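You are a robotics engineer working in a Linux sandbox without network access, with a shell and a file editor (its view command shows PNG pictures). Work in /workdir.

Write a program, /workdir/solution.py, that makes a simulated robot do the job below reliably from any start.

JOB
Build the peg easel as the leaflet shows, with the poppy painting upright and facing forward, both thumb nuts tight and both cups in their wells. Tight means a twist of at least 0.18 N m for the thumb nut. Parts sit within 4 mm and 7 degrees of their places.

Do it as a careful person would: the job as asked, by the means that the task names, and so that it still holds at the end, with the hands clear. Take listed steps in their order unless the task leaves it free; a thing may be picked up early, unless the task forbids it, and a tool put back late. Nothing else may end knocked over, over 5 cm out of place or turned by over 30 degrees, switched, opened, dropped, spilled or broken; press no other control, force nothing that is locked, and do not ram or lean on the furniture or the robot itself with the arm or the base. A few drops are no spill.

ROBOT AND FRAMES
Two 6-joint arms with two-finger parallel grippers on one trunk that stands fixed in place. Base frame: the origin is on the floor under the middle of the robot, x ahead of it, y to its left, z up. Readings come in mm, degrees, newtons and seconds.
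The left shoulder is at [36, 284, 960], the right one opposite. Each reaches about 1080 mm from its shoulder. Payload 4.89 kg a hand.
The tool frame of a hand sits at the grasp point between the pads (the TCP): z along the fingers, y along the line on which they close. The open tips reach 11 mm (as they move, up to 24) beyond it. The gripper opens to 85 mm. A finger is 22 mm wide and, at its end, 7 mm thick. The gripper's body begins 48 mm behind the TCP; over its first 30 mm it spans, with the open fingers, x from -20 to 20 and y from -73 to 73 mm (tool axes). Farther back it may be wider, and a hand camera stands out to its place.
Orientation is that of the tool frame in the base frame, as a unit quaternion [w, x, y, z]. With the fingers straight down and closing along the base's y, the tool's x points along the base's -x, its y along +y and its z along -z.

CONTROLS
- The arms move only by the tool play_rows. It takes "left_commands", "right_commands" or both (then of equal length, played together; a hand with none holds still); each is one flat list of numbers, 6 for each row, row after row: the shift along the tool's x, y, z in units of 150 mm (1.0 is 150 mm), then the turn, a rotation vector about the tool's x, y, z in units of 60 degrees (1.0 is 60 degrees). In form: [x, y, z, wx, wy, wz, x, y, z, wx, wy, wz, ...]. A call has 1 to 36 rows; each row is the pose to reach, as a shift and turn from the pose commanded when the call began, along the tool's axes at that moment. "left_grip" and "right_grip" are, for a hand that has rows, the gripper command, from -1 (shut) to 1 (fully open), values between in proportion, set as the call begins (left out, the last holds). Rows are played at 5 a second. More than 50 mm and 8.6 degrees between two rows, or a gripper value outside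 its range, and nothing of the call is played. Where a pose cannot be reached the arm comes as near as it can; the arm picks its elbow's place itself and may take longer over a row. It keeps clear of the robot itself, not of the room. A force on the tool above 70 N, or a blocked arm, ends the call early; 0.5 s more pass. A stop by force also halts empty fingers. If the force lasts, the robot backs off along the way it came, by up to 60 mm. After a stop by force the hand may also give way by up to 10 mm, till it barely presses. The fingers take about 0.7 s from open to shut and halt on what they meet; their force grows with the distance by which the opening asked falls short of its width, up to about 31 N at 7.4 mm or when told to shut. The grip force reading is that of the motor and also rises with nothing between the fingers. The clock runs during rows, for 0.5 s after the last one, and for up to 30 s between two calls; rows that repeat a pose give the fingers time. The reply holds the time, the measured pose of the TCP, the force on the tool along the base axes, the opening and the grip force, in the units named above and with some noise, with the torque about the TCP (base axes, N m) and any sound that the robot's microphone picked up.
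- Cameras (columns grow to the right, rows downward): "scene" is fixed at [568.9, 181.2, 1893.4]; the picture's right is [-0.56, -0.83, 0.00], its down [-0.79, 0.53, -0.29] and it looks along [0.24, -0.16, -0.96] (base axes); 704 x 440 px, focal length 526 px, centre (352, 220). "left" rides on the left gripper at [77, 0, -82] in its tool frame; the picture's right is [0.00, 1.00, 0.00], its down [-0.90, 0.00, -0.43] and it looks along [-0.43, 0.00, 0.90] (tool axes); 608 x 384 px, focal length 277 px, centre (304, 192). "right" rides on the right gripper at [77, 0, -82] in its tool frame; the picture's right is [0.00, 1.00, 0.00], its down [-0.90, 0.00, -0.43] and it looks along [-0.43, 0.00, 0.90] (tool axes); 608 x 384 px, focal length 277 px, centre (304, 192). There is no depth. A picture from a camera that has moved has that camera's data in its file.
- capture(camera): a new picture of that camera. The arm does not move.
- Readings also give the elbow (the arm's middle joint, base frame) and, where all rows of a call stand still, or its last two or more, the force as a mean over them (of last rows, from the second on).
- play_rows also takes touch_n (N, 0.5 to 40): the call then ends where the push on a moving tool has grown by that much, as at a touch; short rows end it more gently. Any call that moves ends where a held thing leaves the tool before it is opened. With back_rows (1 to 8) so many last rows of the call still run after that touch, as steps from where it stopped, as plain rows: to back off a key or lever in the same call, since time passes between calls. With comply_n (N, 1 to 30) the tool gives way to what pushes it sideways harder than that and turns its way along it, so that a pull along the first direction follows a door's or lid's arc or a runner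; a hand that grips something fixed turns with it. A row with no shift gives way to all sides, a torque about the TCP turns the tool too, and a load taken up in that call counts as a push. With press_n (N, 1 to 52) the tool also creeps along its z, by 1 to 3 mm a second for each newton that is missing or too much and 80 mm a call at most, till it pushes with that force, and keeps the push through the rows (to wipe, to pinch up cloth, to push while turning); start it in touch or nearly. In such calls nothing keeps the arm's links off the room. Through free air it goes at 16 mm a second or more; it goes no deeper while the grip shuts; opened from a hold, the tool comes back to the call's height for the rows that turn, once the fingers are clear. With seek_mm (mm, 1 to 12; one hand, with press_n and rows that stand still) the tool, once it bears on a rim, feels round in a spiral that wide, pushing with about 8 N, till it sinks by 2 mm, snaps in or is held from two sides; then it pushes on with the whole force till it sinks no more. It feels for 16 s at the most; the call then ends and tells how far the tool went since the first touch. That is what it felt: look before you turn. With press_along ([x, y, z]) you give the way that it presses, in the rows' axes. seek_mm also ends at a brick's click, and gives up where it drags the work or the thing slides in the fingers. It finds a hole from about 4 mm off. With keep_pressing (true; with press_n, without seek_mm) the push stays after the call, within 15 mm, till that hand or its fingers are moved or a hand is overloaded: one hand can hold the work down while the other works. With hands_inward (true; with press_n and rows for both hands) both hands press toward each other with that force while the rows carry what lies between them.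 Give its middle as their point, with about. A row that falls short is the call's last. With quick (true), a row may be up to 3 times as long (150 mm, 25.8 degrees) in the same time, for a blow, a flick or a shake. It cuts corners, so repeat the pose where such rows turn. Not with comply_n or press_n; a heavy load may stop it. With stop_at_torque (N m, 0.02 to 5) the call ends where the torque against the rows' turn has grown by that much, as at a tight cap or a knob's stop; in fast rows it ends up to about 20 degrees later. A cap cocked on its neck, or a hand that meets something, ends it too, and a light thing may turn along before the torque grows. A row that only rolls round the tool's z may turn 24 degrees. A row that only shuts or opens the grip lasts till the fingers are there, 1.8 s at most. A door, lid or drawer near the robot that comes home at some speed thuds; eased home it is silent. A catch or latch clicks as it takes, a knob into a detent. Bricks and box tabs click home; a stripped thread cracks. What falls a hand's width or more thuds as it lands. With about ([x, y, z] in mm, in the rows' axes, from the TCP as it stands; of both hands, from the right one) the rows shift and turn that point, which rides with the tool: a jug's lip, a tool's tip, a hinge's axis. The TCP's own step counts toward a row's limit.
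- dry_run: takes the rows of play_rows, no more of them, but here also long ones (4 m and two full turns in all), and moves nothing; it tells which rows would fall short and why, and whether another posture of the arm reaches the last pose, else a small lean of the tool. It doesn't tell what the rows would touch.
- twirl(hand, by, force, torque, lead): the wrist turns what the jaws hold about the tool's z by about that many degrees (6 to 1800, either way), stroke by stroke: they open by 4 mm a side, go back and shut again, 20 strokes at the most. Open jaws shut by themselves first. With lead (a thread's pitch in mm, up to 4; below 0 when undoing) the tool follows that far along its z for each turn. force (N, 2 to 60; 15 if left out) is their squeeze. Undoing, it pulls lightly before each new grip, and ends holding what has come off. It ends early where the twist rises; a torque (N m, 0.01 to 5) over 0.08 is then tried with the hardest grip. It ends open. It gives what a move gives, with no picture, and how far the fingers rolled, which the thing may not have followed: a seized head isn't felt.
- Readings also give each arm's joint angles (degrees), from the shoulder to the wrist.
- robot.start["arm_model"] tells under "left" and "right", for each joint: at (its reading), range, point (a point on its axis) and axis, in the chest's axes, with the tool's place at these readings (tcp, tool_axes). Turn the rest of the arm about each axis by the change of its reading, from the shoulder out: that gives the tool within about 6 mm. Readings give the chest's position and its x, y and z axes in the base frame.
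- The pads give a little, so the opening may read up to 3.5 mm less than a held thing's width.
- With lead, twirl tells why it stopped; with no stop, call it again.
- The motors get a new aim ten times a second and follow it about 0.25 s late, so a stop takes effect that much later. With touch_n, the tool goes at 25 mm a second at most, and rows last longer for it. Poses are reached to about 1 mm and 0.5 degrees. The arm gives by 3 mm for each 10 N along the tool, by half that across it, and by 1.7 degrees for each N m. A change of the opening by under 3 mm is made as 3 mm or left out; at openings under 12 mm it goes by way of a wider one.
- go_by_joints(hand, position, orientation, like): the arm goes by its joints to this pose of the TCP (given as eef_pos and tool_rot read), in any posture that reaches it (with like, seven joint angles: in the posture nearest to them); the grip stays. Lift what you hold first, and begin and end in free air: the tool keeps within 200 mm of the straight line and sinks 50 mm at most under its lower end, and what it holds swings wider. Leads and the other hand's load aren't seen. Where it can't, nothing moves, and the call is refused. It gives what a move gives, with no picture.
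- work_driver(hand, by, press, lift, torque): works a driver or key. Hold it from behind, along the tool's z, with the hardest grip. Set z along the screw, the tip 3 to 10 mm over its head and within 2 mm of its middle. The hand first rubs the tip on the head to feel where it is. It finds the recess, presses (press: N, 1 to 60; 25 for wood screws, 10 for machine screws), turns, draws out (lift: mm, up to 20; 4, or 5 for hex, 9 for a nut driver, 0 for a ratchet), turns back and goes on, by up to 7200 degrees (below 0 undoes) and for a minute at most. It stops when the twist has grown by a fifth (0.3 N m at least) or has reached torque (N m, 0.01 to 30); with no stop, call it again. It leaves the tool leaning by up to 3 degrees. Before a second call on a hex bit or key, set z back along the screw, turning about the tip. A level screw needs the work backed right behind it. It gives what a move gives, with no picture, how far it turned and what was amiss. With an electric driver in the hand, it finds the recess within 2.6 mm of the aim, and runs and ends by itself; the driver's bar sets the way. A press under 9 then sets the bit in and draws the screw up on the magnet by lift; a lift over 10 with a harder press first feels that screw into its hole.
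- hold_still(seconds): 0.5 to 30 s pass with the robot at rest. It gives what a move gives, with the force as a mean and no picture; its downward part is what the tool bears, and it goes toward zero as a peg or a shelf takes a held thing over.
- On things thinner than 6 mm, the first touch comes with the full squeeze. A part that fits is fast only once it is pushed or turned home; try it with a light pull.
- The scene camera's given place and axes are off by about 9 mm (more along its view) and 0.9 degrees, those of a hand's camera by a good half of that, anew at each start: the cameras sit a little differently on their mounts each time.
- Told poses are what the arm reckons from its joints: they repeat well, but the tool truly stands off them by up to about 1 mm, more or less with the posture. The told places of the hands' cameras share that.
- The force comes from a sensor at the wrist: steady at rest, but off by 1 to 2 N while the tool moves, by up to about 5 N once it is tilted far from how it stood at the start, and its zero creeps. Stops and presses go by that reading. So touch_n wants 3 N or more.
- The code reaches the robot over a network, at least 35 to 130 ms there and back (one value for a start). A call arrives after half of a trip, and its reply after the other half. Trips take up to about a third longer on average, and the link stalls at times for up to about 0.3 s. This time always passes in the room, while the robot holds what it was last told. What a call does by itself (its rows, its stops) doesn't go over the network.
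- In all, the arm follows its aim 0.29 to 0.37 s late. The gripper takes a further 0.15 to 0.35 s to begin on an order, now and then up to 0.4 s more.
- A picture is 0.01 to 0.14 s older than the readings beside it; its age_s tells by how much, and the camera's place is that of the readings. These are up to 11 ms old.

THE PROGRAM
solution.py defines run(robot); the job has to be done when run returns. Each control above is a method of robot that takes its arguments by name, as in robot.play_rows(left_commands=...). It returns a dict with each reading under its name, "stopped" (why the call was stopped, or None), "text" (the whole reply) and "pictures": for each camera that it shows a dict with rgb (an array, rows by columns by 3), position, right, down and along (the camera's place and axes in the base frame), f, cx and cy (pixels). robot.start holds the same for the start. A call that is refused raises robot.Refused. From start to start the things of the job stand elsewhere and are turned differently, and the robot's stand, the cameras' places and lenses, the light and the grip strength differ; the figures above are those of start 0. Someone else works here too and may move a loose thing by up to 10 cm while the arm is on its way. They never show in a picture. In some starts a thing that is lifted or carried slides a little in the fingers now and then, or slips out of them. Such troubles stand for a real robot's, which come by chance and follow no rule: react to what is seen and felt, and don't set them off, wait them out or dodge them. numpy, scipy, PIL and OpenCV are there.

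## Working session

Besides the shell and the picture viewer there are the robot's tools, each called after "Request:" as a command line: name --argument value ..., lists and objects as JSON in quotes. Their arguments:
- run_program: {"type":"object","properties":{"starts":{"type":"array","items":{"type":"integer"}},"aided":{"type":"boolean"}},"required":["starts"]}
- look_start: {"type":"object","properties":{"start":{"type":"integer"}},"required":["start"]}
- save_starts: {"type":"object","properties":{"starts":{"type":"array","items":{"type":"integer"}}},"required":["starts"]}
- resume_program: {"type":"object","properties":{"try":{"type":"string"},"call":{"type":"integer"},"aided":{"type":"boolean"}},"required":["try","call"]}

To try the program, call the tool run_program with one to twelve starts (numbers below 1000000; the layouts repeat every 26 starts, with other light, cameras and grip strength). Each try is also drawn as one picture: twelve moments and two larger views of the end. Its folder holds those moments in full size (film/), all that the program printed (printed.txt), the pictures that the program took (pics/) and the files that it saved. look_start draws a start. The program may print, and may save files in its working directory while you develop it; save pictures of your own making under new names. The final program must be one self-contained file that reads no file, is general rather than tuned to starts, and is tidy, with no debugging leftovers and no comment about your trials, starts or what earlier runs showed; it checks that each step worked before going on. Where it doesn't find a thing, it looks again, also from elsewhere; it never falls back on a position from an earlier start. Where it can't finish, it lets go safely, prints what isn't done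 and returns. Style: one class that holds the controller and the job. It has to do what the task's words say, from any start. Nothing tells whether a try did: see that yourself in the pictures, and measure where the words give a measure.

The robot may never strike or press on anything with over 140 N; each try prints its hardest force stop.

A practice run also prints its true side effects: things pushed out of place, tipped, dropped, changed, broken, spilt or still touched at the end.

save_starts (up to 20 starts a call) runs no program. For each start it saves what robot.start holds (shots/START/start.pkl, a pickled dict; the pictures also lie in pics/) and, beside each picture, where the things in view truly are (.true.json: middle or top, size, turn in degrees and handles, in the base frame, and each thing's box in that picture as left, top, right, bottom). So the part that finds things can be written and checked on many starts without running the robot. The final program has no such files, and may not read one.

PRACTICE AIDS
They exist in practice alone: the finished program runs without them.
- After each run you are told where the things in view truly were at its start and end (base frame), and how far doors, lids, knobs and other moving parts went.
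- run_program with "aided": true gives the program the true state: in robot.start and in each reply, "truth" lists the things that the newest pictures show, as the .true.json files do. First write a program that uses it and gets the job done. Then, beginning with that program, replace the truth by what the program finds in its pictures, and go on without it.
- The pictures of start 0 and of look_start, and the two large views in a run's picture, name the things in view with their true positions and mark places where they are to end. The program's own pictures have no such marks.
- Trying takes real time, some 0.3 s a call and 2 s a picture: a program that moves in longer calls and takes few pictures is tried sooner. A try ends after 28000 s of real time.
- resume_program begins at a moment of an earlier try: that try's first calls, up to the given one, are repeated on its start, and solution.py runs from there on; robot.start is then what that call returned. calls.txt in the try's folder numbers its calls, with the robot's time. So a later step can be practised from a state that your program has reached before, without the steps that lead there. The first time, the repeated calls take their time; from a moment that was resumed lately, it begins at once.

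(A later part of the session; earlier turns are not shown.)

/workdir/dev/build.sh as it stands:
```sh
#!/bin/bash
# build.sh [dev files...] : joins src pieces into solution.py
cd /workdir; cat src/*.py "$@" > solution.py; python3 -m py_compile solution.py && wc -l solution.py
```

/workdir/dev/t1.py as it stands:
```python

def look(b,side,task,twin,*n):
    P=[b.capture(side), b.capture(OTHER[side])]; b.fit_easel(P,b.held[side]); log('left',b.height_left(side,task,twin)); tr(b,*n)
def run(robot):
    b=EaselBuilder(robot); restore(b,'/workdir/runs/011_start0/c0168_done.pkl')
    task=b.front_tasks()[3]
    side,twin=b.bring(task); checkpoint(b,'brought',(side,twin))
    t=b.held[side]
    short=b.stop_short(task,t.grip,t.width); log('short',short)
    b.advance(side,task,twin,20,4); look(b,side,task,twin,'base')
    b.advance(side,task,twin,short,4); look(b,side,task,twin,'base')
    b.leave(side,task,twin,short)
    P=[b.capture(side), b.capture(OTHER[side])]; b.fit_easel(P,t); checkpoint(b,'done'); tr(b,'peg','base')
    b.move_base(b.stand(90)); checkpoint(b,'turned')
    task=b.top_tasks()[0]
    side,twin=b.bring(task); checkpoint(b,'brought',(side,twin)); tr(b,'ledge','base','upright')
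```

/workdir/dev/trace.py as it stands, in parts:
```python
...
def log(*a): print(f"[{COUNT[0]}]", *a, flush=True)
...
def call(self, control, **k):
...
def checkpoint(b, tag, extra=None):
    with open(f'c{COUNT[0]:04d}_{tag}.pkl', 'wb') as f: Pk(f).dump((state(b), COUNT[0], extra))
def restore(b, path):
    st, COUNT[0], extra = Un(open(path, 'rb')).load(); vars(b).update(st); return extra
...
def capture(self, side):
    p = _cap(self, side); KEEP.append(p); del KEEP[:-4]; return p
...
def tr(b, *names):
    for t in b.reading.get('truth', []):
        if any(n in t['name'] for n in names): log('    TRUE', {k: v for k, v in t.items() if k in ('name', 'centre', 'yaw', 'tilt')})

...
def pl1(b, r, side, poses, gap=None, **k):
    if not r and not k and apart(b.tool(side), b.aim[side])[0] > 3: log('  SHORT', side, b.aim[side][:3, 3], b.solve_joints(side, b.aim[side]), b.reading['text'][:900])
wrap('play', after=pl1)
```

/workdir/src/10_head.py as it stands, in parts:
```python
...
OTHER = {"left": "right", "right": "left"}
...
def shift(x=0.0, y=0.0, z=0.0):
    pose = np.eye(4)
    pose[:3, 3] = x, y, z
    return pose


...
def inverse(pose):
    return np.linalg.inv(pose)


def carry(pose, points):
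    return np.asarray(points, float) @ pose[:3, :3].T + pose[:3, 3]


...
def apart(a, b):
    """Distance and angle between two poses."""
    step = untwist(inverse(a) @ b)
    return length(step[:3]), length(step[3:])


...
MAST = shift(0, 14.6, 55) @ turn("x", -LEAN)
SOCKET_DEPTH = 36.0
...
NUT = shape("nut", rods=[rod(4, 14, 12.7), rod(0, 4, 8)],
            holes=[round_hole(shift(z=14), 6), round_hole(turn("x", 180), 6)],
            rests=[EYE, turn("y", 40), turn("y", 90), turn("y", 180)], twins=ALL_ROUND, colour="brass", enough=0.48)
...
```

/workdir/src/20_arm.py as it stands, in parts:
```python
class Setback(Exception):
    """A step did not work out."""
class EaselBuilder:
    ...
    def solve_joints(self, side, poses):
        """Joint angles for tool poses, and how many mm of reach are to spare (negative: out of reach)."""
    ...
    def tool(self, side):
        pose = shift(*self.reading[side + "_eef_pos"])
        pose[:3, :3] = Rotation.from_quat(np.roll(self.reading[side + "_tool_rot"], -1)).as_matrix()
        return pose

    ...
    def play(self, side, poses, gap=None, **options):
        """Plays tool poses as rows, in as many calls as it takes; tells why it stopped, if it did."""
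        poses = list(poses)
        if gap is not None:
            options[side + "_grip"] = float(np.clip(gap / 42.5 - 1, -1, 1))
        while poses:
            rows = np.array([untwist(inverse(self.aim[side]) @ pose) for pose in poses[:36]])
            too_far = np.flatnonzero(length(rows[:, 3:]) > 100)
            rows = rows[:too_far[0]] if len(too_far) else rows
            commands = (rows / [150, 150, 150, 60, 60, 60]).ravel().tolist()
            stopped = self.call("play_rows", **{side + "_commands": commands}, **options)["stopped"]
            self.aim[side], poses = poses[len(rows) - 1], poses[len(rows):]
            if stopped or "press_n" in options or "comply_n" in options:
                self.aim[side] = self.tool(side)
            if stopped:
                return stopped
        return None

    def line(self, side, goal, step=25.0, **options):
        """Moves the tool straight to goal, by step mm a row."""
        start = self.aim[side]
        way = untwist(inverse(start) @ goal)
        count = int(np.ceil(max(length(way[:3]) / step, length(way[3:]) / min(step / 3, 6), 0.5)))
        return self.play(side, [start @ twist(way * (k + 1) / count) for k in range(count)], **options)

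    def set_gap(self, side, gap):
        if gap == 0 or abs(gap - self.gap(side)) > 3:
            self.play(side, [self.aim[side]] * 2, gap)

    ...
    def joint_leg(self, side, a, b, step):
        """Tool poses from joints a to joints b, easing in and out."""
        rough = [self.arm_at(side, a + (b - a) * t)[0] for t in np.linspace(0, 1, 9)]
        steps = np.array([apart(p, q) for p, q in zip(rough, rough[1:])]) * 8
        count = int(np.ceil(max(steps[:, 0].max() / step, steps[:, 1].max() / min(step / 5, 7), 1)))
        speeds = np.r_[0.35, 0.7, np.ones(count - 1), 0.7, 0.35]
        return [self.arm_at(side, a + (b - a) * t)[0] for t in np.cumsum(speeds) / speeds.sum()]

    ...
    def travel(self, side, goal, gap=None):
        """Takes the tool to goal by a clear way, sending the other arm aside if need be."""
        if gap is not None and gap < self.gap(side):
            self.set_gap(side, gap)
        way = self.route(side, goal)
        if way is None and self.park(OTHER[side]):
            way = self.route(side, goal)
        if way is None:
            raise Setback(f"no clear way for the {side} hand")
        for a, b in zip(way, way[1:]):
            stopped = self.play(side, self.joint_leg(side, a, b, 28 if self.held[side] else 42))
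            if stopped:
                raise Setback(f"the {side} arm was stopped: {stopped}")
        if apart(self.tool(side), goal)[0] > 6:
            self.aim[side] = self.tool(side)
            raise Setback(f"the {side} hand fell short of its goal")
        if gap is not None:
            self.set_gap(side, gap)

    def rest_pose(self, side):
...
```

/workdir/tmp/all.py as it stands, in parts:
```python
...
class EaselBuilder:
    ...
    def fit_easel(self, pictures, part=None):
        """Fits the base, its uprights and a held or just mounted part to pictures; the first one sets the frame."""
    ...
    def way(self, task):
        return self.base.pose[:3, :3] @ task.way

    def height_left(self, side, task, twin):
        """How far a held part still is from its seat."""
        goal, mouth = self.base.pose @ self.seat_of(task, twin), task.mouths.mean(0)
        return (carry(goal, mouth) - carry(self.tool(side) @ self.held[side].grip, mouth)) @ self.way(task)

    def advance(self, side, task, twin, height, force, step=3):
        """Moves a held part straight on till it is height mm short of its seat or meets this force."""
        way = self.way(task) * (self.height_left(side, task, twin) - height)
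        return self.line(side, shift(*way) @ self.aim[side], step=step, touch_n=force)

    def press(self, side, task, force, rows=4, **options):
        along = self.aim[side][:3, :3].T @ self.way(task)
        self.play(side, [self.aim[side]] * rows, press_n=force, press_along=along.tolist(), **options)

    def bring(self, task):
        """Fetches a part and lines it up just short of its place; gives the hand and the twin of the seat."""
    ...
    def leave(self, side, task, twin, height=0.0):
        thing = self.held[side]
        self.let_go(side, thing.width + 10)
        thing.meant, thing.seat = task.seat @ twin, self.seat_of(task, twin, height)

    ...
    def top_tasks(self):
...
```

```bash
cd /workdir && cut -c1-260 runs/013_start0/printed.txt | head -60
```

```text
[176] inspect left peg [819.47 415.26 748.28] yaw 52.2 tilt 89.4 like 0.81 3
[176] grasp left peg cost 6.3 open 30 tip [-4.09  0.    3.5 ] z [-0.98  0.   -0.17] x [ 0.17  0.   -0.98] 
[182]     l  {'touch_n': 6} pos [831.9 413.4 768.2] F [ 0.5 -0.1  1. ] T [-0.03  0.05  0.02] gap 30.4 
[183]     l  {'left_grip': -1.0} pos [831.9 413.3 768.2] F [ 0.5 -0.3  1. ] T [0.   0.04 0.  ] gap 15.8 
[185]   grip like 0.72 change [ 0.06  0.03  0.09 -0.01  1.23 -0.02]
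[194]   grip like 0.67 change [ 0.2  -0.    0.22 -0.01  1.11  0.08]
[198]   grip2 like 0.68 change [-0.3  -0.06  0.13 -0.01 -2.22  0.2 ]
[198]   fit base [ 0.01 -0.01 -0.01 -0.01 -0.01  0.  ] part [-0.05 -0.03 -0.02 -0.01 -0.26  0.12] like [0.86 0.88 0.66 0.59] tops [-0.6  0.1  0.3] [ 0.1  0.5 -0. ]
[203]   grip2 like 0.65 change [ 0.03 -0.01  0.05 -0.   -0.43  0.03]
[203]   fit base [ 0.03 -0.02 -0.04 -0.01 -0.02  0.  ] part [-0.03 -0.    0.03  0.01 -0.06 -0.06] like [0.85 0.88 0.89 0.66 0.5  0.61] tops [-0.8  0.2  0.3] [ 0.3  0.4 -0. ]
[203]   aligned [-0.17  0.16 -0.34 -0.22  0.47  0.14]
[203] short 9.452840798763805
[204]     l  {'touch_n': 4} pos [769.9  49.5 836.6] F [-0.2 -0.9 -1.4] T [-0.01 -0.03  0.06] gap 15.8 
[204]   left 20.3
[206]   fit base [ 0.23  0.53  0.06  0.09 -0.05  0.07] part [ 0.51  0.08  0.13 -0.11 -0.4   0.38] like [0.74 0.88 0.65 0.48] tops [0.1 0.1 0. ] [ 0.8  0.2 -0. ]
[206] left 20.13404674490373
[206]     TRUE {'name': 'easel base', 'centre': [783.0, -25.0, 770.0], 'yaw': -90.0, 'tilt': 0}
[207]     l  {'touch_n': 4} pos [780.   49.5 834.1] F [ 0.1 -0.7  0.1] T [ 0.01 -0.02  0.  ] gap 15.8 
[207]   left 9.7
[209]   fit base [-0.36 -0.33 -0.45  0.05 -0.13 -0.01] part [-0.7   0.04  0.28 -0.05  3.64  0.25] like [0.73 0.89 0.61 0.28] tops [ 1.2  0.4 -0. ] [ 1.   0.6 -0. ]
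[209] left 9.705442137158961
[209]     TRUE {'name': 'easel base', 'centre': [783.0, -25.0, 770.0], 'yaw': -90.0, 'tilt': 0}
[213]   fit base [ 0.13 -0.14  0.09 -0.11  0.11 -0.04] part [-1.23 -0.09  9.26  0.07 -2.21 -0.3 ] like [0.87 0.88 0.69 0.7 ] tops [-1.5  0.5 -0. ] [ 0.5  0.4 -0. ]
[213]     TRUE {'name': 'easel base', 'centre': [783.0, -25.0, 770.0], 'yaw': -90.0, 'tilt': 0}
[213]     TRUE {'name': 'easel peg', 'centre': [798.0, -85.0, 815.0], 'yaw': -119.0, 'tilt': 81}
[213]     TRUE {'name': 'easel peg', 'centre': [789.0, 35.0, 817.0], 'yaw': 55.0, 'tilt': 82}
[213]     TRUE {'name': 'peg easel leaflet', 'centre': [1165.0, 324.0, 873.0], 'yaw': -91.0, 'tilt': 0}
[217] inspect right base [782.6  -23.51 768.94] yaw -89.8 tilt 0.3 like 0.88 2
[219] grasp left base cost 6.4 open 62 tip [ -5.  -78.5  15.5] z [-0.5   0.   -0.87] x [ 0.87  0.   -0.5 ] 
[227]     l  {'touch_n': 6} pos [704.8 -28.8 772.9] F [1.  0.4 1.6] T [-0.2   0.13  0.05] gap 62.4 
[228]     l  {'left_grip': -1.0} pos [704.6 -29.1 772.8] F [ 1.  -0.1  1.3] T [-0.25 -0.1  -0.05] gap 47.9 
[233]     l  {'touch_n': 4} pos [858.9 -16.1 773.5] F [ 0.  -0.7 -2.8] T [ 0.26 -0.03  0.08] gap 47.9 stopped in row 5 (left hand): TOUCH
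[242] inspect right base [780.33 -19.12 768.95] yaw 90.0 tilt 0.2 like 0.84 2
[248] inspect right ledge [ 861.36 -201.76  760.29] yaw -1.2 tilt 0.9 like 0.81 2
[248] grasp right ledge cost 4.9 open 61 tip [-90.62   0.     8.  ] z [ 0.5   0.   -0.87] x [-0.87  0.   -0.5 ] 
[255]     r  {'touch_n': 6} pos [ 761.2 -200.6  771.4] F [-0.5  0.1  0.5] T [-0.01  0.   -0.02] gap 61.1 
[256]     r  {'right_grip': -1.0} pos [ 761.  -200.6  771.4] F [-1.7  0.1  0.8] T [-0.05 -0.22 -0.02] gap 54.1 
[258]   grip like 0.88 change [-0.96  0.12  0.28  0.66 -0.   -0.1 ]
[259]   SHORT left [860.76  54.6  974.32] (array([  7.63,  53.  ,  42.67,  99.24,  59.85, -81.32]), array(52.89)) t: 463.0
left_eef_pos: [857.9, 53.4, 974.0]
left_tool_rot: [0.183, 0.684, 0.682, -0.184]
left_force: [0.8, -0.7, -1.5]
left_torque: [0.02, 0.08, -0.04]
left_finger_gap: 59.7
left_gripper_force: 0.0
left_joint angles: [7.8, 52.1, 0.0, 44.6, 101.1, 60.2, -81.1]
left_elbow: [391.1, 366.9, 1220.9]
right_eef_pos: [760.7, -200.5, 811.8]
right_tool_rot: [0.256, 0.01, 0.966, 0.006]
right_force: [0.5, -0.5, -2.2]
right_torque: [0.11, 0.23, 0.01]
right_finger_gap: 54.1
right_gripper_force: 30.7
right_joint angles: [8.1, 40.8, 0.0, 101.3, 171.6, 93.7, 8.4]
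right_elbow: [333.9, -373.8, 1282.0]
left joints allow a turn about the tool's z of: [90.0, -250.0]
chest position: [-0.1, -0.2, 959.9]
chest axes: [[1.0, 0.0001, -0.0001], [-0.0001, 1.0, 0.0], [0.0001, 0.0, 1.0]]
[260]   SHORT left [ 735.71   91.12 1085.67] (array([  -1.65,   33.65,   68.85,   79.54,   27.85, -115.6 ]), array(139.84)) t: 465.5
left_eef_pos: [730.8, 89.3, 1083.9]
```

View /workdir/runs/013_start0/o0283_fit.jpg

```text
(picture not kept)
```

```bash
cd /workdir && python3 - <<'EOF'
s=open('src/20_arm.py').read()
old=s[s.index("        for a, b in zip(way, way[1:]):\n            stopped"):s.index("        if gap is not None:\n            self.set_gap(side, gap)\n\n    def rest_pose")]
new='''        for a, b in zip(way, way[1:]):
            stopped = self.play(side, self.joint_leg(side, a, b, 28 if self.held[side] else 42))
            if stopped:
                raise Setback(f"the {side} arm was stopped: {stopped}")
            miss = apart(self.tool(side), self.aim[side])[0]
            if miss > 2:
                meant, self.aim[side] = self.aim[side], self.tool(side)
                if miss > 15 or self.line(side, meant, step=8):
                    raise Setback(f"the {side} hand fell short of its goal")
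'''
s=s.replace(old,new)
open('src/20_arm.py','w').write(s)
s=open('dev/trace.py').read()
s=s.replace("b.solve_joints(side, b.aim[side]), b.reading['text'][:900])","apart(b.tool(side), b.aim[side]), *[l for l in b.reading['text'].split('\\n') if 'row ' in l])")
s=s.replace("if any(n in t['name'] for n in names): log('    TRUE', {k: v for k, v in t.items() if k in ('name', 'centre', 'yaw', 'tilt')})","if any(n in t['name'] for n in names) and 'board' not in t['name'] and 'leaflet' not in t['name']: log('    TRUE', t['name'], t['centre'], t['yaw'], t['tilt'], 'on mast', carry(inverse(b.base.pose @ MAST @ shift(z=-SOCKET_DEPTH)), t['centre']).round(1))")
open('dev/trace.py','w').write(s)
open('dev/t1.py','w').write('''
def look(b,side,task,twin,*n):
    P=[b.capture(side), b.capture(OTHER[side])]; b.fit_easel(P,b.held[side]); log('left',b.height_left(side,task,twin)); tr(b,*n)
def run(robot):
    b=EaselBuilder(robot); side,twin=restore(b,'/workdir/runs/013_start0/c0283_brought.pkl')
    for k,task in enumerate(b.top_tasks()[:5]):
        if k: side,twin=b.bring(task); checkpoint(b,'brought',(side,twin))
        if task.model is NUT: break
        t=b.held[side]; n=task.model.name
        b.advance(side,task,twin,task.tight-8,5,step=1.5); look(b,side,task,twin,n,'base')
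        if b.height_left(side,task,twin)>task.tight-4: return
        b.advance(side,task,twin,-3,6)
        if b.height_left(side,task,twin)>4: look(b,side,task,twin,n,'base'); return
        b.leave(side,task,twin,0)
        P=[b.capture(side), b.capture(OTHER[side])]; b.fit_easel(P,t); checkpoint(b,'done'); tr(b,n,'peg','base')
''')
EOF
dev/build.sh dev/trace.py dev/t1.py
```

```text
1648 solution.py
```

Request:
resume_program --try "013_start0" --call 283 --aided true

```text
start 0: the program ran to its end; ended at 809 s after 196 calls; force stops 0; side effects: ez nut1 is still touched; picture: runs/014_start0/film.png
truly, at the start (base frame, mm): easel base middle [813.0, -14.0, 770.0], turned 0.0 degrees; easel upright middle [863.0, 205.0, 754.0], turned -90.0 degrees; easel peg middle [776.0, 379.0, 762.0], turned 1.0 degrees; dipper cup middle [703.0, 284.0, 759.0], turned 102.0 degrees; easel upright middle [863.0, 149.0, 754.0], turned -90.0 degrees; easel peg middle [819.0, 416.0, 748.0], turned 96.0 degrees; dipper cup middle [699.0, -348.0, 759.0], turned 149.0 degrees; canvas ledge middle [861.0, -203.0, 760.0], turned -1.0 degrees; poppy field painting middle [857.0, -387.0, 811.0], turned 179.0 degrees; top canvas holder middle [904.0, -294.0, 757.0], turned -1.0 degrees; head rail middle [900.0, 265.0, 754.0], turned 0.0 degrees; thumb nut middle [947.0, 404.0, 747.0], turned 102.0 degrees; thumb nut middle [882.0, 384.0, 747.0], turned 45.0 degrees; upright parts board middle [860.0, 245.0, 758.0], turned -90.0 degrees; ledge parts board middle [859.0, -292.0, 753.0], turned -91.0 degrees
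truly, at the end (base frame, mm): easel base middle [780.0, -20.0, 770.0], turned 90.0 degrees; easel upright middle [744.0, 40.0, 892.0], turned 90.0 degrees; dipper cup middle [703.0, 284.0, 759.0], turned 102.0 degrees; easel upright middle [744.0, -80.0, 892.0], turned 90.0 degrees; dipper cup middle [699.0, -348.0, 759.0], turned 149.0 degrees; canvas ledge middle [767.0, -20.0, 838.0], turned 90.0 degrees; poppy field painting middle [758.0, -22.0, 908.0], turned 91.0 degrees; top canvas holder middle [738.0, -20.0, 973.0], turned 90.0 degrees; head rail middle [721.0, -20.0, 1003.0], turned -91.0 degrees; thumb nut middle [947.0, 404.0, 747.0], turned 102.0 degrees; thumb nut middle [714.0, -80.0, 1035.0], turned -57.0 degrees; ledge parts board middle [859.0, -292.0, 753.0], turned -91.0 degrees
]     l  {'touch_n': 5} pos [ 712.6  -19.6 1040.9] F [ 1.  -0.1 -0.1] T [0.04 0.13 0.01] gap 24.1 
[426]   left 22.5
[428]   fit base [-0.05  0.18  0.38 -0.08  0.01  0.  ] part [ 0.05 -0.04  0.22  0.75 -0.23  0.02] like [0.94 0.   0.74 0.74] tops [-0.6  0.4  0. ] [ 0.3 -0.2 -0.1]
[428] left 21.68834684741955
[428]     TRUE easel base [780.0, -20.0, 770.0] 90.0 0 on mast [-0.2 -8.8  8.8]
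[428]     TRUE head rail [717.0, -20.0, 1023.0] -90.0 12 on mast [ -0.7   0.  269.3]
[429]     l  {'touch_n': 6} pos [ 717.3  -20.1 1020.7] F [0.3 0.1 1.3] T [-0.07  0.11 -0.02] gap 24.1 stopped in row 9 (left hand): TOUCH
[429]   left 1.0
[433]   fit base [ 0.03  0.24  0.04  0.04 -0.14 -0.03] part [ 0.61 -0.22  0.66 -1.31 -0.07 -0.53] like [0.96 0.   0.8  0.89] tops [-0.6 -0.1 -0.5] [ 1.1 -0.1  0.2]
[433]     TRUE easel base [780.0, -20.0, 770.0] 90.0 0 on mast [-0.2 -9.   8.7]
[433]     TRUE easel peg [766.0, 41.0, 815.0] 58.0 82 on mast [60.8 -4.6 55.6]
[433]     TRUE easel peg [768.0, -80.0, 816.0] -118.0 83 on mast [-60.2  -7.   56.2]
[433]     TRUE head rail [721.0, -20.0, 1003.0] -91.0 12 on mast [ -0.1   0.2 248.8]
[445] inspect left nut [882.59 383.34 747.46] yaw 1.7 tilt 3.7 like 0.88 3
[445] grasp left nut cost 3.5 open 40 tip [0. 0. 3.] z [ 0.  0. -1.] x [-1.  0. -0.] 
[451]     l  {'touch_n': 6} pos [882.1 385.7 767. ] F [ 0.5 -0.5  1.1] T [0.08 0.06 0.01] gap 40.3 
[452]     l  {'left_grip': -1.0} pos [882.2 385.1 768.7] F [-0.4 -0.6  4.6] T [0.03 0.07 0.  ] gap 26.1 
[454]   grip like 0.78 change [ 0.79  0.    0.67  0.07  0.81 -0.  ]
[460]   grip like 0.83 change [-0.37 -0.03 -0.24  0.    3.37 -0.  ]
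[464]   grip2 like 0.78 change [ 0.61 -0.02 -0.74  0.15  0.59 -0.02]
[464]   fit base [-0.01 -0.07 -0.13 -0.01  0.09 -0.02] part [-1.62 -0.04  2.11  0.08 -1.84 -0.01] like [0.95 0.78 0.87 0.56] tops [0.1 1.1 0.5] [ 0.2 -0.2 -0.3]
[471]   grip2 like 0.72 change [ 1.44 -0.02 -1.21 -0.34 -2.64  0.01]
[471]   fit base [-0.08 -0.22 -0.34  0.06  0.06 -0.04] part [-0.34 -0.06  0.55 -0.2   0.21  0.  ] like [0.94 0.92 0.78 0.85 0.55 0.6 ] tops [-0.9 -0.2 -0. ] [ 0.6 -0.3 -0.1]
[475]   fit base [-0.21  0.4   0.4   0.01  0.13  0.02] part [-0.34  0.01  0.46  0.08 -0.4  -0.  ] like [0.95 0.92 0.78 0.86 0.55 0.59] tops [-1.   0.   0.8] [-0.6 -0.8 -0.3]
[479]   fit base [-0.    0.07 -0.24 -0.08 -0.03 -0.02] part [ 0.06  0.01 -0.17  0.15 -0.   -0.  ] like [0.95 0.92 0.78 0.86 0.53 0.59] tops [-0.6 -0.2  0.4] [ 0.  -0.4 -0.3]
[479]   aligned [-0.01 -0.22  0.66 -0.23  0.27 -0.06]
```

```bash
cd /workdir && cut -c1-260 runs/014_start0/printed.txt | head -70
```

```text
[284]     r  {'touch_n': 5} pos [ 730.3 -120.8 1014. ] F [ 0.4 -0.6 -1.7] T [-0.09  0.04  0.07] gap 54.1 
[284]   left 167.4
[286]   fit base [ 0.19 -0.16 -0.61  0.02  0.13 -0.02] part [-0.71 -0.26  0.83  0.07  0.03 -0.22] like [0.92 0.97 0.77 0.9 ] tops [-1.5  0.  -0. ] [-0.6 -1.2 -0.1]
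[286] left 167.63521054843122
[286]     TRUE easel base [780.0, -20.0, 770.0] 90.0 0 on mast [-0.3 -8.1  8. ]
[286]     TRUE canvas ledge [732.0, -20.0, 1002.0] 90.0 12 on mast [ -0.7 -10.3 244.9]
[287]     r  {'touch_n': 6} pos [ 752.8 -121.2  908.4] F [-0.2 -0.7 -1.5] T [-0.11 -0.01  0.07] gap 54.1 
[288]     r  {'touch_n': 6} pos [ 766.  -121.4  848.9] F [ 0.6 -1.2  3.3] T [0.24 0.1  0.18] gap 54.1 
[288]   left -0.5
[292]   fit base [ 0.29  0.15 -0.27 -0.08 -0.19  0.02] part [-0.09 -0.   -0.52  0.46 -0.11  0.29] like [0.89 0.   0.84 0.79] tops [-0.2 -0.8  0.2] [ 0.7  0.8 -0.2]
[292]     TRUE easel base [780.0, -20.0, 770.0] 90.0 0 on mast [-0.5 -8.3  8.2]
[292]     TRUE easel peg [765.0, 40.0, 815.0] 50.0 79 on mast [59.6 -3.  55.3]
[292]     TRUE easel peg [768.0, -80.0, 816.0] -121.0 82 on mast [-60.4  -6.6  55.8]
[292]     TRUE canvas ledge [767.0, -20.0, 838.0] 90.0 11 on mast [ -0.4 -10.1  77.4]
[298] inspect right painting [ 857.92 -385.99  810.61] yaw 178.7 tilt 0.2 like 0.82 2
[298] grasp right painting cost 1.1 open 30 tip [  0.   0. 113.] z [ 0.  0. -1.] x [1. 0. 0.] 
[304]     r  {'touch_n': 6} pos [ 857.3 -386.8  883. ] F [-0.1  0.6 -0.4] T [-0.11 -0.02  0.01] gap 29.7 
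[305]     r  {'right_grip': -1.0} pos [ 857.2 -386.8  883.1] F [-0.8  0.9  0.2] T [-0.14 -0.05  0.01] gap 15.8 
[307]   grip like 0.9 change [-0.53  0.07  1.95 -0.    1.04  0.29]
[318]   grip like 0.94 change [ 0.07 -0.33  1.35 -0.07  0.41 -0.09]
[322]   grip2 like 0.92 change [-0.11  0.05 -0.9   0.01  0.26  0.1 ]
[322]   fit base [-0.07 -0.11 -0.23 -0.02  0.07 -0.02] part [-0.01  0.01 -0.09 -0.   -0.05 -0.  ] like [0.92 0.75 0.92 0.  ] tops [-0.5 -1.9  0. ] [-0.7 -0.4 -0.1]
[326]   grip2 like 0.93 change [ 0.03  0.06  0.17  0.   -0.19 -0.04]
[326]   fit base [ 0.    0.    0.01  0.    0.   -0.  ] part [-0.01 -0.   -0.05 -0.   -0.    0.  ] like [0.92 0.71 0.93 0.  ] tops [-1.5 -1.3  0.2] [-1.1 -0.3 -0.3]
[326]   aligned [-0.25  0.13 -0.17  0.2   0.54  0.29]
[327]     r  {'touch_n': 5} pos [743.4 -18.4 988.7] F [ 0.3  0.3 -0.8] T [-0.02  0.05 -0.03] gap 15.8 
[327]   left 7.2
[329]   fit base [ 0.02 -0.13 -0.28 -0.04  0.07 -0.  ] part [-0.03  0.1  -0.67  0.03 -0.47 -0.04] like [0.92 0.73 0.86 0.  ] tops [-0.3 -1.9 -0. ] [-1.6 -0.3 -0.2]
[329] left 8.28493097691369
[329]     TRUE easel base [780.0, -20.0, 770.0] 90.0 0 on mast [-1.7 -9.   9.2]
[329]     TRUE poppy field painting [758.0, -21.0, 918.0] 90.0 12 on mast [ -2.6 -18.5 158.6]
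[330]     r  {'touch_n': 6} pos [745.  -18.3 981.1] F [-0.5 -0.9  1.7] T [ 0.13 -0.02  0.  ] gap 15.8 stopped in row 4 (right hand): TOUCH
[330]   left 0.5
[334]   fit base [ 0.03  0.4   0.46  0.04 -0.07  0.04] part [-1.58  0.2  -0.08  0.41  0.93  0.8 ] like [0.92 0.72 0.37 0.  ] tops [-1.8 -0.7  0.1] [-0.4 -1.6  0.1]
[334]     TRUE easel base [780.0, -20.0, 770.0] 90.0 0 on mast [-1.7 -9.3  8.7]
[334]     TRUE easel peg [766.0, 41.0, 815.0] 59.0 82 on mast [59.4 -4.9 55.5]
[334]     TRUE easel peg [768.0, -80.0, 816.0] -117.0 82 on mast [-61.6  -7.3  56.3]
[334]     TRUE poppy field painting [758.0, -22.0, 908.0] 91.0 12 on mast [ -3.4 -16.6 148.3]
[340] inspect right holder [ 904.23 -292.79  757.15] yaw -1.2 tilt 0.7 like 0.95 2
[340] grasp right holder cost 1.4 open 68 tip [0. 0. 3.] z [ 0.  0. -1.] x [-1.  0. -0.] 
[346]     r  {'touch_n': 6} pos [ 905.2 -293.3  768.2] F [0.  0.7 0.3] T [-0.1  -0.05  0.04] gap 68.3 
[347]     r  {'right_grip': -1.0} pos [ 905.2 -293.3  768.6] F [0.  0.5 0.8] T [-0.11 -0.01 -0.01] gap 54.1 
[349]   grip like 0.79 change [ 0.    0.4  -0.22  0.26 -0.25 -0.06]
[354]   grip like 0.75 change [-0.44 -0.11  0.28  0.24  0.    0.08]
[358]   grip2 like 0.62 change [ 0.15 -0.12 -0.36 -0.97 -0.1   0.17]
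[358]   fit base [-0.09 -0.11 -0.55  0.01  0.32 -0.07] part [-0.16  0.1   0.4   0.68  0.16 -0.15] like [0.86 0.   0.7  0.71] tops [ 0.1  0.4 -0. ] [ 2.1 -0.1 -0.2]
[363]   grip2 like 0.58 change [ 0.06 -0.17  0.03 -0.13  0.01  0.17]
[363]   fit base [ 0.    0.03 -0.02 -0.04  0.09 -0.01] part [-0.02  0.13  0.13  0.13  0.1  -0.14] like [0.84 0.   0.   0.72 0.78 0.71] tops [-0.2 -0.1 -0.1] [-0.1  0.1 -0. ]
[367]   fit base [-0.21  0.08  0.03 -0.02 -0.09 -0.01] part [ 0.01 -0.03  0.01  0.19  0.02  0.02] like [0.81 0.   0.   0.7  0.8  0.71] tops [ 0.5 -0.4 -0.2] [-0.9  0.4  0.2]
[371]   fit base [ 0.22 -0.05  0.18  0.03  0.05 -0.05] part [-0.01  0.03 -0.06 -0.1  -0.04 -0.03] like [0.79 0.   0.   0.73 0.78 0.71] tops [ 0.  -0.2 -0.2] [0.5 0.1 0.1]
[375]   fit base [-0.18 -0.31 -0.71  0.    0.13 -0.01] part [ 0.02  0.02 -0.02 -0.   -0.02 -0.03] like [0.8  0.   0.   0.73 0.75 0.71] tops [-0.3  0.1 -0.2] [ 1.4 -0.1 -0.2]
[379]   fit base [ 0.01  0.3   0.53 -0.   -0.13  0.04] part [-0.03 -0.01  0.06 -0.03  0.03  0.02] like [0.83 0.   0.   0.72 0.81 0.71] tops [ 0.  -0.1 -0.2] [0.4 0.2 0. ]
[383]   fit base [ 0.1  -0.13  0.03 -0.06 -0.09 -0.  ] part [ 0.01 -0.03  0.02  0.13  0.02  0.03] like [0.84 0.   0.   0.69 0.74 0.71] tops [ 0.2 -0.5 -0.2] [-1.   0.4  0.3]
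[383]   aligned [ 1.64  0.19 -0.32 -0.    0.62 -0.61]
[384]     r  {'touch_n': 5} pos [ 732.7  -18.1 1001.8] F [ 0.   0.5 -0.5] T [-0.08  0.04 -0.04] gap 54.1 
[384]   left 16.8
[386]   fit base [-0.05 -0.12  0.26  0.07  0.11 -0.02] part [-0.01  0.01  0.08  0.05  0.04 -0.02] like [0.84 0.   0.7  0.84] tops [-0.4 -0.1  0. ] [ 0.3  0.1 -0.1]
[386] left 16.61576285226069
[386]     TRUE easel base [780.0, -20.0, 770.0] 90.0 0 on mast [-1.1 -8.3  8.4]
[386]     TRUE top canvas holder [735.0, -19.0, 991.0] 90.0 12 on mast [ -0.5 -10.5 233.9]
[387]     r  {'touch_n': 6} pos [737.1 -18.3 984.2] F [-0.1 -0.5  2.5] T [0.23 0.08 0.04] gap 54.1 
[387]   left -1.5
[391]   fit base [-0.12  0.01 -0.27 -0.05 -0.05  0.02] part [ 0.25  0.24 -0.95  0.01 -0.07 -0.08] like [0.94 0.   0.83 0.82] tops [-0.1 -0.4 -0.6] [ 1.1 -0.2  0. ]
[391]     TRUE easel base [780.0, -20.0, 770.0] 90.0 0 on mast [-1.  -8.4  8.7]
[391]     TRUE easel peg [766.0, 41.0, 815.0] 57.0 82 on mast [60.  -4.1 55.6]
[391]     TRUE easel peg [768.0, -80.0, 816.0] -118.0 82 on mast [-61.   -6.4  56.1]
[391]     TRUE top canvas holder [738.0, -20.0, 973.0] 90.0 12 on mast [ -1.1 -10.  215.9]
[396] inspect left rail [900.39 264.92 754.  ] yaw 0.1 tilt 0.1 like 0.96 2
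[396] grasp left rail cost 1.8 open 38 tip [0.  0.  2.5] z [ 0.  0. -1.] x [-1.  0. -0.] 
[401]     l  {'touch_n': 6} pos [900.  265.3 772.2] F [ 0.6 -0.5  1.3] T [0.06 0.07 0.01] gap 38.3 
```

```bash
cd /workdir && cat > dev/t1.py <<'EOF'

def look(b,side,task,twin,*n):
    P=[b.capture(side), b.capture(OTHER[side])]; b.fit_easel(P,b.held[side]); log('left',b.height_left(side,task,twin)); tr(b,*n)
def run(robot):
    b=EaselBuilder(robot); side,twin=restore(b,'/workdir/runs/014_start0/c0479_brought.pkl')
    task=b.top_tasks()[4]; t=b.held[side]
    b.advance(side,task,twin,0,4,step=1); look(b,side,task,twin,'nut')
    b.press(side,task,5); look(b,side,task,twin,'nut')
    for k in range(6):
        r=b.call('twirl',hand=side,by=720,force=15,torque=0.25,lead=0.8); print({a:v for a,v in r.items() if not a.startswith(('left','right','chest','pictures','truth','text'))}); 
        if k==0: print(r['text'])
        log('left',b.height_left(side,task,twin)); b.capture(side); b.capture(OTHER[side]); tr(b,'nut')
EOF
dev/build.sh dev/trace.py dev/t1.py
```

```text
1645 solution.py
```

Request:
resume_program --try "014_start0" --call 479 --aided true

```text
start 0: the program ran to its end; ended at 1013 s after 24 calls; force stops 0; side effects: none; picture: runs/015_start0/film.png
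truly, at the start (base frame, mm): easel base middle [813.0, -14.0, 770.0], turned 0.0 degrees; easel upright middle [863.0, 205.0, 754.0], turned -90.0 degrees; easel peg middle [776.0, 379.0, 762.0], turned 1.0 degrees; dipper cup middle [703.0, 284.0, 759.0], turned 102.0 degrees; easel upright middle [863.0, 149.0, 754.0], turned -90.0 degrees; easel peg middle [819.0, 416.0, 748.0], turned 96.0 degrees; dipper cup middle [699.0, -348.0, 759.0], turned 149.0 degrees; canvas ledge middle [861.0, -203.0, 760.0], turned -1.0 degrees; poppy field painting middle [857.0, -387.0, 811.0], turned 179.0 degrees; top canvas holder middle [904.0, -294.0, 757.0], turned -1.0 degrees; head rail middle [900.0, 265.0, 754.0], turned 0.0 degrees; thumb nut middle [947.0, 404.0, 747.0], turned 102.0 degrees; thumb nut middle [882.0, 384.0, 747.0], turned 45.0 degrees; upright parts board middle [860.0, 245.0, 758.0], turned -90.0 degrees; ledge parts board middle [859.0, -292.0, 753.0], turned -91.0 degrees
truly, at the end (base frame, mm): easel base middle [780.0, -20.0, 770.0], turned 90.0 degrees; easel upright middle [744.0, 40.0, 892.0], turned 90.0 degrees; dipper cup middle [703.0, 284.0, 759.0], turned 102.0 degrees; easel upright middle [745.0, -80.0, 892.0], turned 90.0 degrees; dipper cup middle [699.0, -348.0, 759.0], turned 149.0 degrees; canvas ledge middle [767.0, -20.0, 837.0], turned 90.0 degrees; poppy field painting middle [758.0, -22.0, 908.0], turned 91.0 degrees; top canvas holder middle [739.0, -20.0, 972.0], turned 91.0 degrees; head rail middle [720.0, -20.0, 1002.0], turned -89.0 degrees; thumb nut middle [947.0, 404.0, 747.0], turned 102.0 degrees; thumb nut middle [719.0, -80.0, 1017.0], turned -69.0 degrees; ledge parts board middle [859.0, -292.0,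 753.0], turned -91.0 degrees
9]     l twirl {'hand': 'left', 'by': 720, 'force': 15, 'torque': 0.25, 'lead': 0.8} pos [ 713.8  -80.6 1040.5] F [ 0.4 -0.5  0.4] T [0.08 0.07 0.  ] gap 39.3  t: 919.1
{'stopped': None, 't': 919.1, 'fingers rolled': 720.0, 'strokes': 6}
[489] left 4.821677436466826
[491]     TRUE thumb nut [947.0, 404.0, 747.0] 102.0 0 on mast [ 424.2 -166.9  -48.6]
[491]     TRUE thumb nut [717.0, -80.0, 1019.0] -46.0 12 on mast [-59.9   1.1 265.4]
[492]     l twirl {'hand': 'left', 'by': 720, 'force': 15, 'torque': 0.25, 'lead': 0.8} pos [ 715.   -81.9 1040. ] F [ 0.6 -0.5  0.4] T [0.08 0.08 0.02] gap 38.3  t: 972.5
{'stopped': None, 't': 972.5, 'fingers rolled': 720.0, 'strokes': 6}
[492] left 4.077604683118829
[494]     TRUE thumb nut [947.0, 404.0, 747.0] 102.0 0 on mast [ 424.2 -166.9  -48.6]
[494]     TRUE thumb nut [719.0, -81.0, 1017.0] -45.0 12 on mast [-60.9  -0.5 263.1]
[495]     l twirl {'hand': 'left', 'by': 720, 'force': 15, 'torque': 0.25, 'lead': 0.8} pos [ 714.9  -81.8 1040.2] F [ 0.4 -0.7  0.6] T [0.11 0.07 0.04] gap 38.3 the twist at the wrist rose to the torque asked for t: 986.5
{'stopped': 'the twist at the wrist rose to the torque asked for', 't': 986.5, 'fingers rolled': 20.0, 'strokes': 2}
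[495] left 4.273756273323744
[497]     TRUE thumb nut [947.0, 404.0, 747.0] 102.0 0 on mast [ 424.2 -166.9  -48.6]
[497]     TRUE thumb nut [719.0, -80.0, 1017.0] -69.0 12 on mast [-59.9  -0.5 263.1]
[498]     l twirl {'hand': 'left', 'by': 720, 'force': 15, 'torque': 0.25, 'lead': 0.8} pos [ 714.8  -81.9 1040.3] F [ 0.5 -0.9  0.1] T [0.14 0.05 0.02] gap 38.9 the twist at the wrist rose to the torque asked for t: 998.8
{'stopped': 'the twist at the wrist rose to the torque asked for', 't': 998.8, 'fingers rolled': 1.0, 'strokes': 2}
[498] left 4.395275748450411
[500]     TRUE thumb nut [947.0, 404.0, 747.0] 102.0 0 on mast [ 424.2 -166.9  -48.6]
[500]     TRUE thumb nut [719.0, -80.0, 1017.0] -69.0 12 on mast [-59.9  -0.5 263.1]
[501]     l twirl {'hand': 'left', 'by': 720, 'force': 15, 'torque': 0.25, 'lead': 0.8} pos [ 714.2  -81.8 1040.5] F [ 0.8 -0.7  0.4] T [0.12 0.11 0.03] gap 38.3 the twist at the wrist rose to the torque asked for t: 1013.1
{'stopped': 'the twist at the wrist rose to the torque asked for', 't': 1013.1, 'fingers rolled': 22.0, 'strokes': 2}
[501] left 4.693550177625125
[503]     TRUE thumb nut [947.0, 404.0, 747.0] 102.0 0 on mast [ 424.2 -166.9  -48.6]
[503]     TRUE thumb nut [719.0, -80.0, 1017.0] -69.0 12 on mast [-59.9  -0.5 263.1]
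```

```bash
cd /workdir && cut -c1-420 runs/015_start0/printed.txt | head -70
```

```text
[480]     l  {'touch_n': 4} pos [ 712.   -80.8 1044. ] F [ 0.1 -0.1  1.1] T [0.01 0.08 0.01] gap 26.1 stopped in row 16 (left hand): TOUCH
[480]   left 7.8
[482]   fit base [-0.07 -0.18  0.33  0.12 -0.12  0.04] part [ 0.06  0.21 -0.48 -0.01  4.69  0.  ] like [0.95 0.92 0.91 0.48] tops [-0.8  0.4 -0. ] [-0.2 -1.1 -0.1]
[482] left 8.572126970440802
[482]     TRUE thumb nut [947.0, 404.0, 747.0] 102.0 0 on mast [ 424.3 -167.1  -48.5]
[482]     TRUE thumb nut [716.0, -80.0, 1023.0] -57.0 12 on mast [-59.7   1.3 269.6]
[483]     l  {'press_n': 5, 'press_along': [-0.0, 0.0, 1.0]} pos [ 712.1  -81.1 1044. ] F [-0.4  0.3  4.6] T [0.03 0.16 0.  ] gap 26.1 
[485]   fit base [ 0.16  0.01  0.04 -0.02 -0.01 -0.02] part [ 0.06  0.05 -0.06  0.07  0.28 -0.01] like [0.95 0.93 0.91 0.47] tops [-0.9  0.2 -0. ] [-0.2 -1.2 -0.1]
[485] left 8.589972668001455
[485]     TRUE thumb nut [947.0, 404.0, 747.0] 102.0 0 on mast [ 424.2 -166.9  -48.6]
[485]     TRUE thumb nut [716.0, -81.0, 1023.0] -57.0 12 on mast [-60.9   1.2 269.6]
[486]     l twirl {'hand': 'left', 'by': 720, 'force': 15, 'torque': 0.25, 'lead': 0.8} pos [ 712.5  -81.1 1042.2] F [ 0.9 -0.3  0.6] T [0.07 0.14 0.01] gap 38.9  t: 866.6
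{'stopped': None, 't': 866.6, 'fingers rolled': 720.0, 'strokes': 6}
t: 866.6
left_eef_pos: [712.5, -81.1, 1042.2]
left_tool_rot: [0.066, 0.705, 0.703, 0.067]
left_force: [0.9, -0.3, 0.6]
left_mean force: [0.71, -0.34, 0.53]
left_torque: [0.07, 0.14, 0.01]
left_finger_gap: 38.9
left_gripper_force: 0.1
left_joint angles: [29.8, 42.2, 0.0, 49.5, 101.1, 95.4, -60.8]
left_elbow: [304.1, 272.1, 1275.0]
right_eef_pos: [748.4, -169.7, 1054.2]
right_tool_rot: [0.083, -0.265, 0.734, 0.62]
right_force: [-0.1, -3.4, -1.9]
right_mean force: [-0.14, -3.42, -1.94]
right_torque: [0.36, 0.05, 0.05]
right_finger_gap: 85.1
right_gripper_force: 0.0
right_joint angles: [-8.9, 43.1, 0.0, 58.5, 43.2, 24.5, -88.3]
right_elbow: [347.9, -458.2, 1270.9]
chest position: [-0.2, -0.2, 959.9]
chest axes: [[1.0, 0.0, 0.0], [0.0, 1.0, 0.0], [0.0, 0.0, 1.0]]
fingers rolled: 720.0
strokes: 6
[486] left 6.7446467196357585
[488]     TRUE thumb nut [947.0, 404.0, 747.0] 102.0 0 on mast [ 424.2 -166.9  -48.6]
[488]     TRUE thumb nut [717.0, -81.0, 1021.0] -54.0 12 on mast [-60.9   0.7 267.4]
[489]     l twirl {'hand': 'left', 'by': 720, 'force': 15, 'torque': 0.25, 'lead': 0.8} pos [ 713.8  -80.6 1040.5] F [ 0.4 -0.5  0.4] T [0.08 0.07 0.  ] gap 39.3  t: 919.1
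{'stopped': None, 't': 919.1, 'fingers rolled': 720.0, 'strokes': 6}
[489] left 4.821677436466826
[491]     TRUE thumb nut [947.0, 404.0, 747.0] 102.0 0 on mast [ 424.2 -166.9  -48.6]
[491]     TRUE thumb nut [717.0, -80.0, 1019.0] -46.0 12 on mast [-59.9   1.1 265.4]
[492]     l twirl {'hand': 'left', 'by': 720, 'force': 15, 'torque': 0.25, 'lead': 0.8} pos [ 715.   -81.9 1040. ] F [ 0.6 -0.5  0.4] T [0.08 0.08 0.02] gap 38.3  t: 972.5
{'stopped': None, 't': 972.5, 'fingers rolled': 720.0, 'strokes': 6}
[492] left 4.077604683118829
[494]     TRUE thumb nut [947.0, 404.0, 747.0] 102.0 0 on mast [ 424.2 -166.9  -48.6]
[494]     TRUE thumb nut [719.0, -81.0, 1017.0] -45.0 12 on mast [-60.9  -0.5 263.1]
[495]     l twirl {'hand': 'left', 'by': 720, 'force': 15, 'torque': 0.25, 'lead': 0.8} pos [ 714.9  -81.8 1040.2] F [ 0.4 -0.7  0.6] T [0.11 0.07 0.04] gap 38.3 the twist at the wrist rose to the torque asked for t: 986.5
{'stopped': 'the twist at the wrist rose to the torque asked for', 't': 986.5, 'fingers rolled': 20.0, 'strokes': 2}
[495] left 4.273756273323744
[497]     TRUE thumb nut [947.0, 404.0, 747.0] 102.0 0 on mast [ 424.2 -166.9  -48.6]
[497]     TRUE thumb nut [719.0, -80.0, 1017.0] -69.0 12 on mast [-59.9  -0.5 263.1]
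[498]     l twirl {'hand': 'left', 'by': 720, 'force': 15, 'torque': 0.25, 'lead': 0.8} pos [ 714.8  -81.9 1040.3] F [ 0.5 -0.9  0.1] T [0.14 0.05 0.02] gap 38.9 the twist at the wrist rose to the torque asked for t: 998.8
{'stopped': 'the twist at the wrist rose to the torque asked for', 't': 998.8, 'fingers rolled': 1.0, 'strokes': 2}
[498] left 4.395275748450411
[500]     TRUE thumb nut [947.0, 404.0, 747.0] 102.0 0 on mast [ 424.2 -166.9  -48.6]
[500]     TRUE thumb nut [719.0, -80.0, 1017.0] -69.0 12 on mast [-59.9  -0.5 263.1]
[501]     l twirl {'hand': 'left', 'by': 720, 'force': 15, 'torque': 0.25, 'lead': 0.8} pos [ 714.2  -81.8 1040.5] F [ 0.8 -0.7  0.4] T [0.12 0.11 0.03] gap 38.3 the twist at the wrist rose to the torque asked for t: 1013.1
{'stopped': 'the twist at the wrist rose to the torque asked for', 't': 1013.1, 'fingers rolled': 22.0, 'strokes': 2}
[501] left 4.693550177625125
[503]     TRUE thumb nut [947.0, 404.0, 747.0] 102.0 0 on mast [ 424.2 -166.9  -48.6]
[503]     TRUE thumb nut [719.0, -80.0, 1017.0] -69.0 12 on mast [-59.9  -0.5 263.1]
```

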